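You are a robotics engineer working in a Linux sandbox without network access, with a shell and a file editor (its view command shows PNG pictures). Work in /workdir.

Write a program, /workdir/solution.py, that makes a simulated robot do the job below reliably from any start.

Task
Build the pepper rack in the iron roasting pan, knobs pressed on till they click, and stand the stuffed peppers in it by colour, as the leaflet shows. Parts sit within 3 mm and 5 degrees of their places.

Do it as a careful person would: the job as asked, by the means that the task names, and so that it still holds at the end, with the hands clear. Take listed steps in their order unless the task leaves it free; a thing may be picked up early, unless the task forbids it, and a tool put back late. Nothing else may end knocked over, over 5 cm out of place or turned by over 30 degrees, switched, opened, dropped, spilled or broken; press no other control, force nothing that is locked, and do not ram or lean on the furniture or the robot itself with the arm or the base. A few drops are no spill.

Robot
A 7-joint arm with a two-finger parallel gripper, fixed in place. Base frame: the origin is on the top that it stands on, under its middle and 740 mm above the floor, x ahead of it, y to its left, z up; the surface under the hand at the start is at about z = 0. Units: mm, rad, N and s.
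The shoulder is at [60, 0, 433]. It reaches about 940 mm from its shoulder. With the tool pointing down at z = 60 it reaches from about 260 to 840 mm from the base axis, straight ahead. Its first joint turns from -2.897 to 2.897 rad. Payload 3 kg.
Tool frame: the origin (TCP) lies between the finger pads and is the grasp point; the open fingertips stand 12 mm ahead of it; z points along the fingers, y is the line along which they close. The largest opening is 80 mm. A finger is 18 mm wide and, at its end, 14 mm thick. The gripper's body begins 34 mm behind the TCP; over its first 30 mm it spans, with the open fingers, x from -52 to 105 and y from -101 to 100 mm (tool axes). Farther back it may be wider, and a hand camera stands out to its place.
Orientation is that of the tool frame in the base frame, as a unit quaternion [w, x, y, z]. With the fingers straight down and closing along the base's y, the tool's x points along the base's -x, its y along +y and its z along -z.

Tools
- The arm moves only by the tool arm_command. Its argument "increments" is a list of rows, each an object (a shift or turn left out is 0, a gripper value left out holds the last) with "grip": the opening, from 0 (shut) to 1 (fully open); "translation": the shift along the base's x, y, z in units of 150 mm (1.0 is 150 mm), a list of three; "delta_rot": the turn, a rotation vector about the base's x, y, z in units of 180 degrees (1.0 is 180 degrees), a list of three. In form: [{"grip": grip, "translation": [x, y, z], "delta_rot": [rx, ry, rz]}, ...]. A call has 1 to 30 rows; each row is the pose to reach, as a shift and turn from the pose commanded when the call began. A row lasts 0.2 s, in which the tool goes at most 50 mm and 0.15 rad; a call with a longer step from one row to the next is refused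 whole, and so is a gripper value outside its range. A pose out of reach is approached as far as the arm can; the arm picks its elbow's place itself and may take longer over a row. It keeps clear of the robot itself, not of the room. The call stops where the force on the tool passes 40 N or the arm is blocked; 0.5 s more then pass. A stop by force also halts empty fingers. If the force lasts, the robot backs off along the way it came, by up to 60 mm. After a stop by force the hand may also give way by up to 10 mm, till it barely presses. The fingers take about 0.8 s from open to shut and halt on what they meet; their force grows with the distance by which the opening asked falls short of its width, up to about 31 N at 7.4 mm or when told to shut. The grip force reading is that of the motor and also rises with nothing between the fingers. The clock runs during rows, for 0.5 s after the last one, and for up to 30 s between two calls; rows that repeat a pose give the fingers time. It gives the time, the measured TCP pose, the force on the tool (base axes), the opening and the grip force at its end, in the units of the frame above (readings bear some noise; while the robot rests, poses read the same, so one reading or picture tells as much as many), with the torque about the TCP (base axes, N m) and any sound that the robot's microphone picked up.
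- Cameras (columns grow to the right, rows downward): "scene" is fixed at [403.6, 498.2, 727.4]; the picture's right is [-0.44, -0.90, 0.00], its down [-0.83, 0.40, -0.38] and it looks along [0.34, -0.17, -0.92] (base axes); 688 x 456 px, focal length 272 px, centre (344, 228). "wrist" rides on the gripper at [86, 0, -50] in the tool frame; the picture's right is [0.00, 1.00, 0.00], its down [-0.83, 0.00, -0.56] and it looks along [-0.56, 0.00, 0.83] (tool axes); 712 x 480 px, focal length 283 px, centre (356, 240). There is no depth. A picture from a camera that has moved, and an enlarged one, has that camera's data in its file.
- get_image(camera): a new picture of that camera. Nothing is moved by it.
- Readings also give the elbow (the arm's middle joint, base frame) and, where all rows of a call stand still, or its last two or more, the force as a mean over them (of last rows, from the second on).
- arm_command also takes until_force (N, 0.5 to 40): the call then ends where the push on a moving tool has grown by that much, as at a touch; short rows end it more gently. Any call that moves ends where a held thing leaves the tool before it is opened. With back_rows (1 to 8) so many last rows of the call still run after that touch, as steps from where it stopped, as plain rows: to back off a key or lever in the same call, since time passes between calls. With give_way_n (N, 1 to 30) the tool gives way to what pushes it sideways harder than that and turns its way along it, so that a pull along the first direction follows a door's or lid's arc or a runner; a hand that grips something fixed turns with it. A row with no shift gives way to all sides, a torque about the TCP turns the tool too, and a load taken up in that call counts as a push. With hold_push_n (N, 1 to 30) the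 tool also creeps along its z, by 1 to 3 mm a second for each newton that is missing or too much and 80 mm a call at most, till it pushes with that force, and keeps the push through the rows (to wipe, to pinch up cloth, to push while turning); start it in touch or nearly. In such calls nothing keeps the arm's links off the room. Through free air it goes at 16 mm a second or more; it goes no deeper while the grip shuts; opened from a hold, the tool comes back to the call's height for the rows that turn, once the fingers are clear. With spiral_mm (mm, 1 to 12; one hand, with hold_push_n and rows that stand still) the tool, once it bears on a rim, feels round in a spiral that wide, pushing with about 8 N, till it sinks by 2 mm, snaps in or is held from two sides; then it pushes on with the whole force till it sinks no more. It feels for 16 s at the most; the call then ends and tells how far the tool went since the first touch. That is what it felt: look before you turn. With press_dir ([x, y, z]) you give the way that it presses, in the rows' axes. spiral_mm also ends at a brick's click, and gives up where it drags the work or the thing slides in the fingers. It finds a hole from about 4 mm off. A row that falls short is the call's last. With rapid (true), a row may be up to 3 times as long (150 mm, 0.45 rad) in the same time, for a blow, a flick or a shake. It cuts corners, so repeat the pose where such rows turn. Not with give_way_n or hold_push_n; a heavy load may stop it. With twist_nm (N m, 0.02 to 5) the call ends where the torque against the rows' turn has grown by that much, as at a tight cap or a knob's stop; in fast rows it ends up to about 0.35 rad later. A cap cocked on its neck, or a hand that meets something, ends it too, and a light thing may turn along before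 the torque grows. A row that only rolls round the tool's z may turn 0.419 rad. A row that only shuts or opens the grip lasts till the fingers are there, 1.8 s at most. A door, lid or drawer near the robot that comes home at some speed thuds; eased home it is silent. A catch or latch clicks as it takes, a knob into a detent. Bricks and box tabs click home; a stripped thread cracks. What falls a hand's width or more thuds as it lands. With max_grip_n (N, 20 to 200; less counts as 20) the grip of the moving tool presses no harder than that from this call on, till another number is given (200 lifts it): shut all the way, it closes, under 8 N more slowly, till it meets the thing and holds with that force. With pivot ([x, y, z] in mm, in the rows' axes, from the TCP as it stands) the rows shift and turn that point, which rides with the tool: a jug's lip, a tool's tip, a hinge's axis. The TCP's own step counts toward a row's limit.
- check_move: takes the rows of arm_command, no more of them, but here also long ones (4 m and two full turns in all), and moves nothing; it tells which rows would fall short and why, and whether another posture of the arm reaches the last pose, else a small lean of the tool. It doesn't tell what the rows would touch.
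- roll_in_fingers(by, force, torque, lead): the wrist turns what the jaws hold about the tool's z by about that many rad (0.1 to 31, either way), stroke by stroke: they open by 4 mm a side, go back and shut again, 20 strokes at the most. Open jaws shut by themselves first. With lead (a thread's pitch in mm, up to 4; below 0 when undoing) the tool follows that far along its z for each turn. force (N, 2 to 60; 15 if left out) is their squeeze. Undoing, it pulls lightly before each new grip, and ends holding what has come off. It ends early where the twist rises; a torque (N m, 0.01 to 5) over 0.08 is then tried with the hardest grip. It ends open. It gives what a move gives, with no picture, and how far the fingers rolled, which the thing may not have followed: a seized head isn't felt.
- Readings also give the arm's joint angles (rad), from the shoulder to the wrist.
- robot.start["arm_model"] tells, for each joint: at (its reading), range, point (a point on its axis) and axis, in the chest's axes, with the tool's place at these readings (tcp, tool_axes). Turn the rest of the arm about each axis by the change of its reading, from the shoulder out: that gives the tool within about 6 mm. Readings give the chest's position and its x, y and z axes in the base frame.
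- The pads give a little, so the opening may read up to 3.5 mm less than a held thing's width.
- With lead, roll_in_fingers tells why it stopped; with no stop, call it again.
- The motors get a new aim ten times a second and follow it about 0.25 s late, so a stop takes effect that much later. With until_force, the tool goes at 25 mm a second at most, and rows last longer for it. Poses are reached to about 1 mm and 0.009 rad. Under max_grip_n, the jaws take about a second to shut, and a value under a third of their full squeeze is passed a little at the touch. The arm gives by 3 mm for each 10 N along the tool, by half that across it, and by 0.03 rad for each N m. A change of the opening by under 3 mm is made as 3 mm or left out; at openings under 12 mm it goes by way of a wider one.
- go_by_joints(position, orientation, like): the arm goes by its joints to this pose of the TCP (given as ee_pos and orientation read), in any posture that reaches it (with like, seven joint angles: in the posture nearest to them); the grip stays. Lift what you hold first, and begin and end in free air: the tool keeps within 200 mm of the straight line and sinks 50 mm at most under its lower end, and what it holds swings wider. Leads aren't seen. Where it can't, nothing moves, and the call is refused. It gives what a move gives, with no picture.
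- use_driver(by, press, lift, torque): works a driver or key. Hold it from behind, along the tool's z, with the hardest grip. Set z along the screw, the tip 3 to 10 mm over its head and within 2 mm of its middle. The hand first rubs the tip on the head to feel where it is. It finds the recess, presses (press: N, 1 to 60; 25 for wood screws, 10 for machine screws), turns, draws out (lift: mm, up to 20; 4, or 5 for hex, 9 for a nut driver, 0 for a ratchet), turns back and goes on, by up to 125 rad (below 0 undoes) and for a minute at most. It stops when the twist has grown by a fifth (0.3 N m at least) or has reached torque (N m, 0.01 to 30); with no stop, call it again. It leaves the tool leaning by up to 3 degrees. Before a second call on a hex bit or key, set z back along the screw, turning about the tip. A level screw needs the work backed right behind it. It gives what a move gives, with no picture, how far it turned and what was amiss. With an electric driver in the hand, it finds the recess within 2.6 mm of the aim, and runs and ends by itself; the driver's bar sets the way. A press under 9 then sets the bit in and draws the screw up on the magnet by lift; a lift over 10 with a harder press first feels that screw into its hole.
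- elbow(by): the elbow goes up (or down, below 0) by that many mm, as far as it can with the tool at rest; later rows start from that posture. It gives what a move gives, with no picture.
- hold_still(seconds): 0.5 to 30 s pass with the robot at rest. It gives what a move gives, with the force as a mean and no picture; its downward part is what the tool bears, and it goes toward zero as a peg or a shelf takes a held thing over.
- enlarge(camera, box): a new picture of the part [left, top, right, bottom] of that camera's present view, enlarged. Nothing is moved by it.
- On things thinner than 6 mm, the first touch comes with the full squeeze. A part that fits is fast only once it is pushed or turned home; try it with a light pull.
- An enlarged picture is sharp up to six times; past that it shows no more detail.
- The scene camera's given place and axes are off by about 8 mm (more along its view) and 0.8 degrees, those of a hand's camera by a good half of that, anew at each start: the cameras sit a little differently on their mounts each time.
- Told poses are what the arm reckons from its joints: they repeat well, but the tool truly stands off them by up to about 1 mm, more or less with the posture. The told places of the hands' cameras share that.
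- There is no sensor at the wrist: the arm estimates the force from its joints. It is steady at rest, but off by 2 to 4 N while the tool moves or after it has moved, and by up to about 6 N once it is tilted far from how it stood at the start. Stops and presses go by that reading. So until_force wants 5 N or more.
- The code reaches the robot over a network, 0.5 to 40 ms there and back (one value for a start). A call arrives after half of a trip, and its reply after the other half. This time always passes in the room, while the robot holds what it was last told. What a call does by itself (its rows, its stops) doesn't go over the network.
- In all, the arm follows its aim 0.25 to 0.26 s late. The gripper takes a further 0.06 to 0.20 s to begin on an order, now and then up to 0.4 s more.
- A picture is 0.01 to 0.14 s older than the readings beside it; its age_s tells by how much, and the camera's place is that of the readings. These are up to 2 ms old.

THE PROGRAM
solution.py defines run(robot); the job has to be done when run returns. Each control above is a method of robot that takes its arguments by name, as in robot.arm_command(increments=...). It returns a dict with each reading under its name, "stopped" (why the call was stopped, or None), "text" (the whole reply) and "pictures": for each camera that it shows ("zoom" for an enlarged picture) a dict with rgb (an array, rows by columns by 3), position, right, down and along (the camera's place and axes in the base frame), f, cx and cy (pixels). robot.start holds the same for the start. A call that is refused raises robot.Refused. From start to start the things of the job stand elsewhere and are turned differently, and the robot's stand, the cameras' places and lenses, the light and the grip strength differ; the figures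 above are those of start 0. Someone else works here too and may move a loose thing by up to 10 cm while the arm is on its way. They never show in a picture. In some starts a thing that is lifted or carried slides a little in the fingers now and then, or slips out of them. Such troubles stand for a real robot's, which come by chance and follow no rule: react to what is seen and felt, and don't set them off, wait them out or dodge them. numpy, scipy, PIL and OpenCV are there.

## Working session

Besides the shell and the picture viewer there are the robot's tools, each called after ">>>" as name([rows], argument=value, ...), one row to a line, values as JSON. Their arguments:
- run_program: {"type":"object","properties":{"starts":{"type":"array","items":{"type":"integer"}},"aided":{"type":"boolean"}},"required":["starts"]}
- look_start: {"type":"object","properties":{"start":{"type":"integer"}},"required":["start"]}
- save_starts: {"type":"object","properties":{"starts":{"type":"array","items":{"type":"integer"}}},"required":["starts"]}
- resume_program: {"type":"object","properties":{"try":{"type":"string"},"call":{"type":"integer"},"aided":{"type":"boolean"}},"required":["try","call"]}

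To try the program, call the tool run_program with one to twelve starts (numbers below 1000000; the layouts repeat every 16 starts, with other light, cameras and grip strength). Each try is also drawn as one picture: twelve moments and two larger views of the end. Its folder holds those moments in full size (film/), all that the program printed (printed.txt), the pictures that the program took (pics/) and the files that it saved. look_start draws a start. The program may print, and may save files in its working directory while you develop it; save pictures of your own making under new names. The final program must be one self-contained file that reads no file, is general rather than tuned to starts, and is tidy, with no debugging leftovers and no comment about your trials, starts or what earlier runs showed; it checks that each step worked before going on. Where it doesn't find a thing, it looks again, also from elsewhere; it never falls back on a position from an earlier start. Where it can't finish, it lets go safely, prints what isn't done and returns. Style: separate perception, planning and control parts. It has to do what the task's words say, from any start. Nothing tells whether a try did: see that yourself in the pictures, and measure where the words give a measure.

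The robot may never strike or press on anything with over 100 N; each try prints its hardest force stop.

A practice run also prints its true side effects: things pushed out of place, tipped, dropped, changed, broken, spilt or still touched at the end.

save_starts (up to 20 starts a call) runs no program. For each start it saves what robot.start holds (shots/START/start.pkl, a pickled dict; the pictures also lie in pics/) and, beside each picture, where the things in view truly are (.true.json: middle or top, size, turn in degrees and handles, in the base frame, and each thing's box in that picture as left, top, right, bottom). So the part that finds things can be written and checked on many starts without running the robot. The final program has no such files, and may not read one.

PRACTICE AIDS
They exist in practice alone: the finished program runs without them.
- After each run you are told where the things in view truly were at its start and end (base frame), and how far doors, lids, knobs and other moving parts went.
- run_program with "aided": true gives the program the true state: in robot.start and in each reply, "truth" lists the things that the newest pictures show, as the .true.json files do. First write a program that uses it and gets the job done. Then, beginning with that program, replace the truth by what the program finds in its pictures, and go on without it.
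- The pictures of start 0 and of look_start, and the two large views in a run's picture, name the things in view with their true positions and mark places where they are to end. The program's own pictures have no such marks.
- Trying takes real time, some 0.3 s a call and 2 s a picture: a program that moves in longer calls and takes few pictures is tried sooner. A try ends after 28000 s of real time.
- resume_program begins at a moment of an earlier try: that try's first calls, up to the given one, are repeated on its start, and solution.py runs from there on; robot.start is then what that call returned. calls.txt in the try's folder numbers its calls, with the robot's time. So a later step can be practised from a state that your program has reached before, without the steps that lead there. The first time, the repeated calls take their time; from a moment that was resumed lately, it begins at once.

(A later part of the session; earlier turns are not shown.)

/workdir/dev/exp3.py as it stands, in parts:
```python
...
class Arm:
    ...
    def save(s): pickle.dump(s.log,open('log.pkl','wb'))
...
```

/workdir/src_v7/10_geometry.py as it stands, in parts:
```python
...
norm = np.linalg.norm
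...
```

View /workdir/runs/032_start203/film.png

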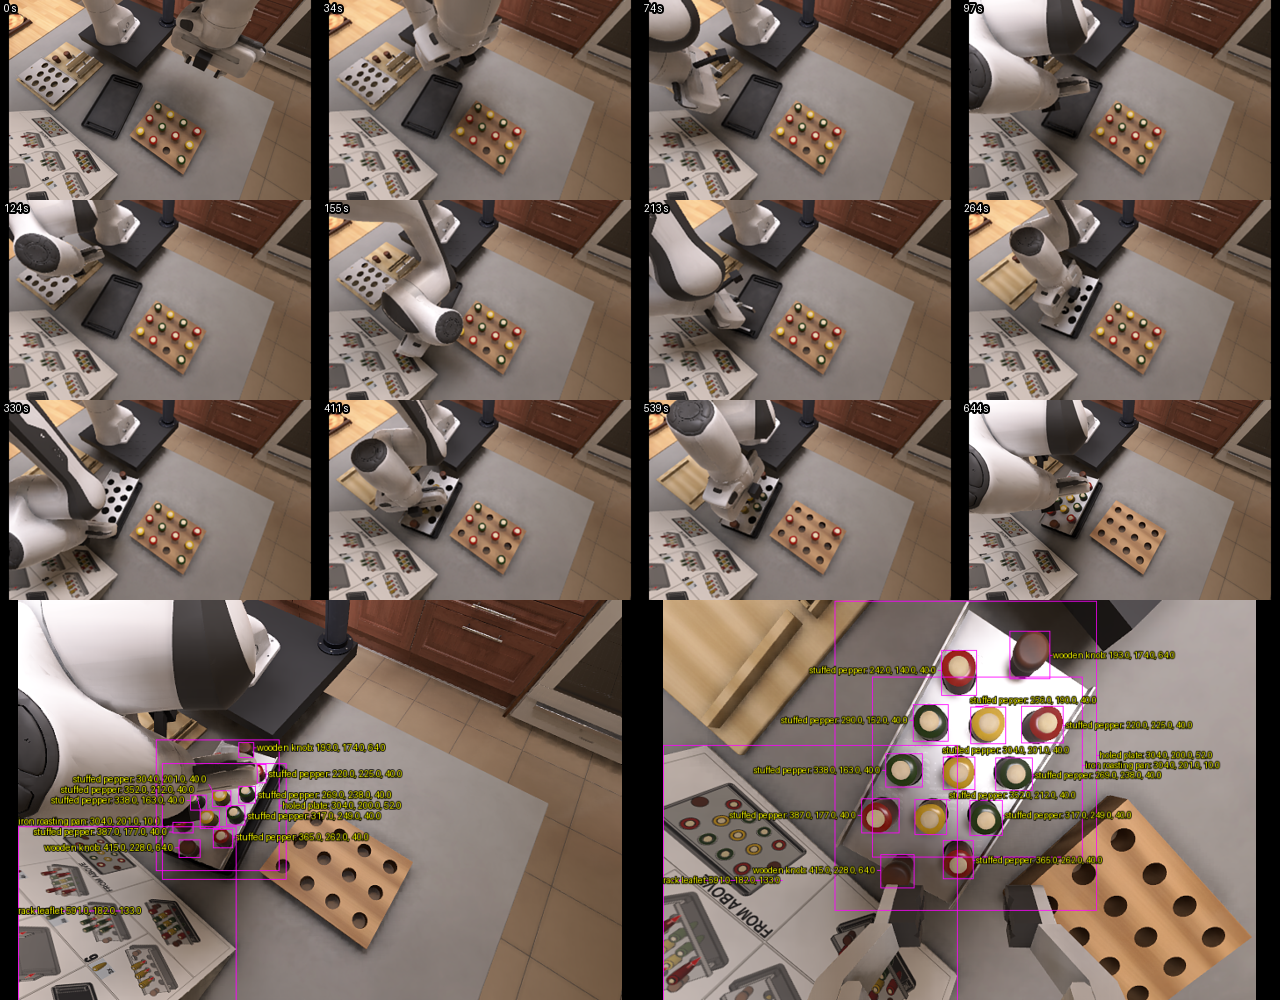

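```bash
cd /workdir && cat > dev/ends.py <<'EOF'
import numpy as np
# start: pan (x, y, yaw), plate (x, y, yaw), 11 peppers (4 red, 4 green, 3 yellow), 2 knobs
E={
200:("555 148 -136","556 147 -136","640 168 579 231 471 127 532 64 569 98 544 197 507 162 604 134 592 183 519 114 556 148","473 68 638 226"),
201:("543 134 -141","543 133 -141","629 146 572 215 512 51 457 119 591 115 534 183 495 152 551 84 582 166 504 102 544 133","631 206 455 61"),
202:("492 -109 -46","492 -109 -46","408 -86 575 -133 512 -194 471 -24 540 -98 507 -61 478 -158 442 -123 458 -73 491 -110 527 -145","571 -192 413 -27"),
203:("304 201 -166","304 200 14","365 262 387 177 220 225 242 140 317 249 269 238 290 152 338 163 352 212 304 201 256 190","415 228 193 174"),
204:("336 -136 -132","337 -136 -131","420 -109 353 -51 320 -222 254 -163 386 -147 287 -126 321 -87 353 -183 369 -99 304 -173 337 -136","261 -222 412 -50"),
205:("534 135 -131","534 134 -131","617 163 518 49 550 221 452 106 582 125 551 87 484 144 517 182 568 173 533 135 501 97","609 221 460 48"),
206:("281 -91 -130","281 -90 -130","199 -119 297 -4 364 -62 266 -176 332 -100 298 -139 263 -43 232 -81 314 -52 281 -90 249 -128","355 -4 207 -178"),
207:("264 178 -89","265 179 -89","222 103 308 253 221 253 309 104 309 155 307 203 222 152 220 203 264 229 265 179 266 128","263 293 266 64"),
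208:("543 153 -136","543 152 -136","628 172 566 236 458 132 519 69 555 103 590 137 494 167 530 201 543 152 508 119 577 187","461 74 625 231"),
209:("278 -95 -137","278 -95 -137","364 -77 193 -114 253 -179 303 -13 326 -111 290 -144 230 -80 268 -47 315 -61 241 -129 279 -95","362 -17 195 -173"),
210:("396 0 -141","396 1 -141","311 -12 481 14 427 83 365 -81 404 -49 444 -18 349 19 388 51 396 0 435 33 357 -30","308 -71 485 72"),
211:("373 -78 135","372 -79 -45","288 -56 350 5 394 -162 456 -100 385 -30 420 -65 323 -91 358 -127 372 -78 407 -114 337 -43","292 3 452 -159"),
}
R=[(x,y) for x in(-75,75) for y in(-44,44)];G=[(x,y) for x in(-25,25) for y in(-44,44)];Y=[(-50,0),(0,0),(50,0)];K=[(-114,0),(114,0)]
def off(pts,seats,b):
    c,s=np.cos(np.radians(b[2])),np.sin(np.radians(b[2])); q=(pts-b[:2])@np.array([[c,-s],[s,c]])
    d=np.linalg.norm(q[:,None]-np.array(seats)[None],axis=2); assert len(set(d.argmin(1)))==len(seats)
    return d.min(1).max()
for k,v in E.items():
    pan,plate,p,kn=[np.array(s.split(),float) for s in v]; p=p.reshape(-1,2); kn=kn.reshape(-1,2)
    f=lambda b:max(off(p[:4],R,b),off(p[4:8],G,b),off(p[8:],Y,b))
    print(k,f"plate {np.linalg.norm(plate[:2]-pan[:2]):.1f} knobs {off(kn,K,pan):.1f} peppers vs pan {f(pan):.1f} vs plate {f(plate):.1f}")
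EOF
python dev/ends.py
python - <<'EOF'
from PIL import Image, ImageDraw
import glob
runs=sorted(glob.glob('/workdir/runs/032_start*'))
W=Image.new('RGB',(4*420,3*284))
for i,r in enumerate(runs):
    ps=sorted(glob.glob(r+'/pics/*.png'))
    im=Image.open(ps[-1]).convert('RGB').resize((420,284)); ImageDraw.Draw(im).text((4,4),r[-3:],fill=(255,255,0))
    W.paste(im,((i%4)*420,(i//4)*284))
    print(r,len(ps),ps[-1][-24:])
W.save('/workdir/dev/ends032.png')
EOF
```

```text
200 plate 1.4 knobs 1.6 peppers vs pan 1.7 vs plate 2.0
201 plate 1.0 knobs 1.4 peppers vs pan 2.0 vs plate 1.7
202 plate 0.0 knobs 1.0 peppers vs pan 1.9 vs plate 1.9
203 plate 1.0 knobs 0.7 peppers vs pan 1.6 vs plate 2.2
204 plate 1.0 knobs 1.8 peppers vs pan 1.7 vs plate 1.5
205 plate 1.0 knobs 1.2 peppers vs pan 1.6 vs plate 1.9
206 plate 1.0 knobs 0.8 peppers vs pan 2.0 vs plate 1.7
207 plate 1.4 knobs 1.4 peppers vs pan 2.4 vs plate 2.4
208 plate 1.0 knobs 1.2 peppers vs pan 2.3 vs plate 2.0
209 plate 0.0 knobs 0.7 peppers vs pan 2.1 vs plate 2.1
210 plate 1.0 knobs 1.0 peppers vs pan 1.7 vs plate 1.0
211 plate 1.4 knobs 1.7 peppers vs pan 1.8 vs plate 1.5
/workdir/runs/032_start200 79 art200/pics/522_zoom.png
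/workdir/runs/032_start201 79 art201/pics/516_zoom.png
/workdir/runs/032_start202 79 art202/pics/521_zoom.png
/workdir/runs/032_start203 95 art203/pics/597_zoom.png
/workdir/runs/032_start204 79 art204/pics/525_zoom.png
/workdir/runs/032_start205 79 art205/pics/520_zoom.png
/workdir/runs/032_start206 79 art206/pics/525_zoom.png
/workdir/runs/032_start207 89 art207/pics/563_zoom.png
/workdir/runs/032_start208 81 art208/pics/524_zoom.png
/workdir/runs/032_start209 79 art209/pics/527_zoom.png
/workdir/runs/032_start210 96 art210/pics/592_zoom.png
/workdir/runs/032_start211 82 art211/pics/540_zoom.png
```

View /workdir/dev/ends032.png

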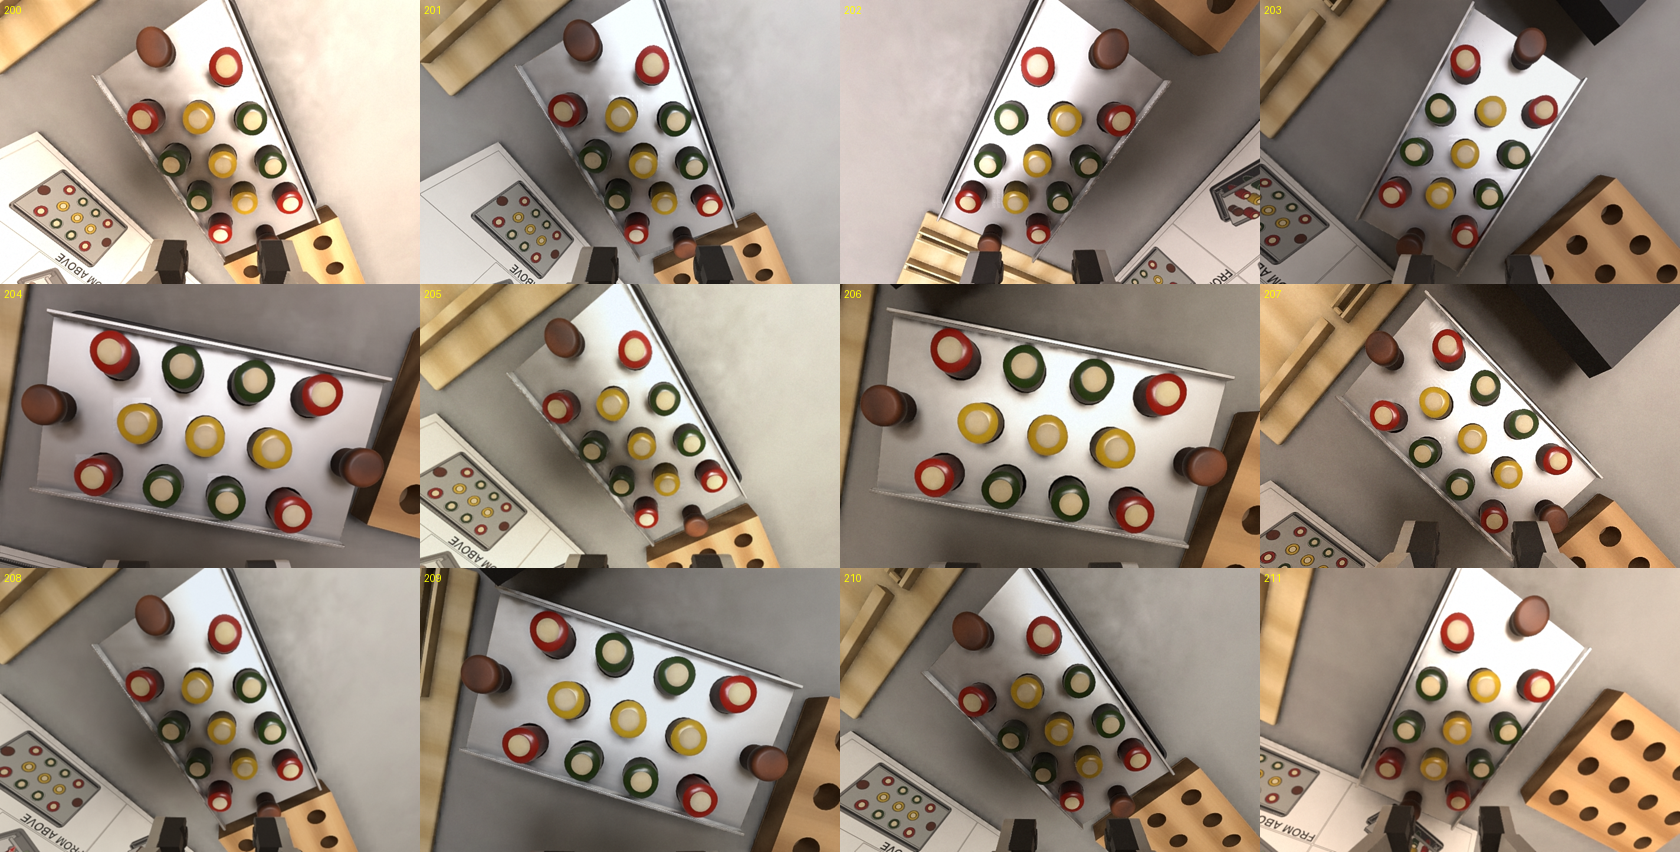

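```bash
cd /workdir && python - <<'EOF'
from PIL import Image, ImageDraw
import glob,os
def sheet(run,lo,hi,name,cols=8,w=210,h=142):
    ps=sorted(glob.glob(f'/workdir/runs/032_start{run}/pics/*.png'))[lo:hi]
    W=Image.new('RGB',(cols*w,((len(ps)+cols-1)//cols)*h))
    for i,p in enumerate(ps):
        im=Image.open(p).convert('RGB').resize((w,h)); ImageDraw.Draw(im).text((3,3),os.path.basename(p)[:-4],fill=(255,0,255))
        W.paste(im,((i%cols)*w,(i//cols)*h))
    W.save(f'/workdir/dev/{name}.png')
sheet(203,16,56,'s203'); sheet(210,16,64,'s210'); sheet(207,16,56,'s207')
EOF
```

```text
(no output)
```

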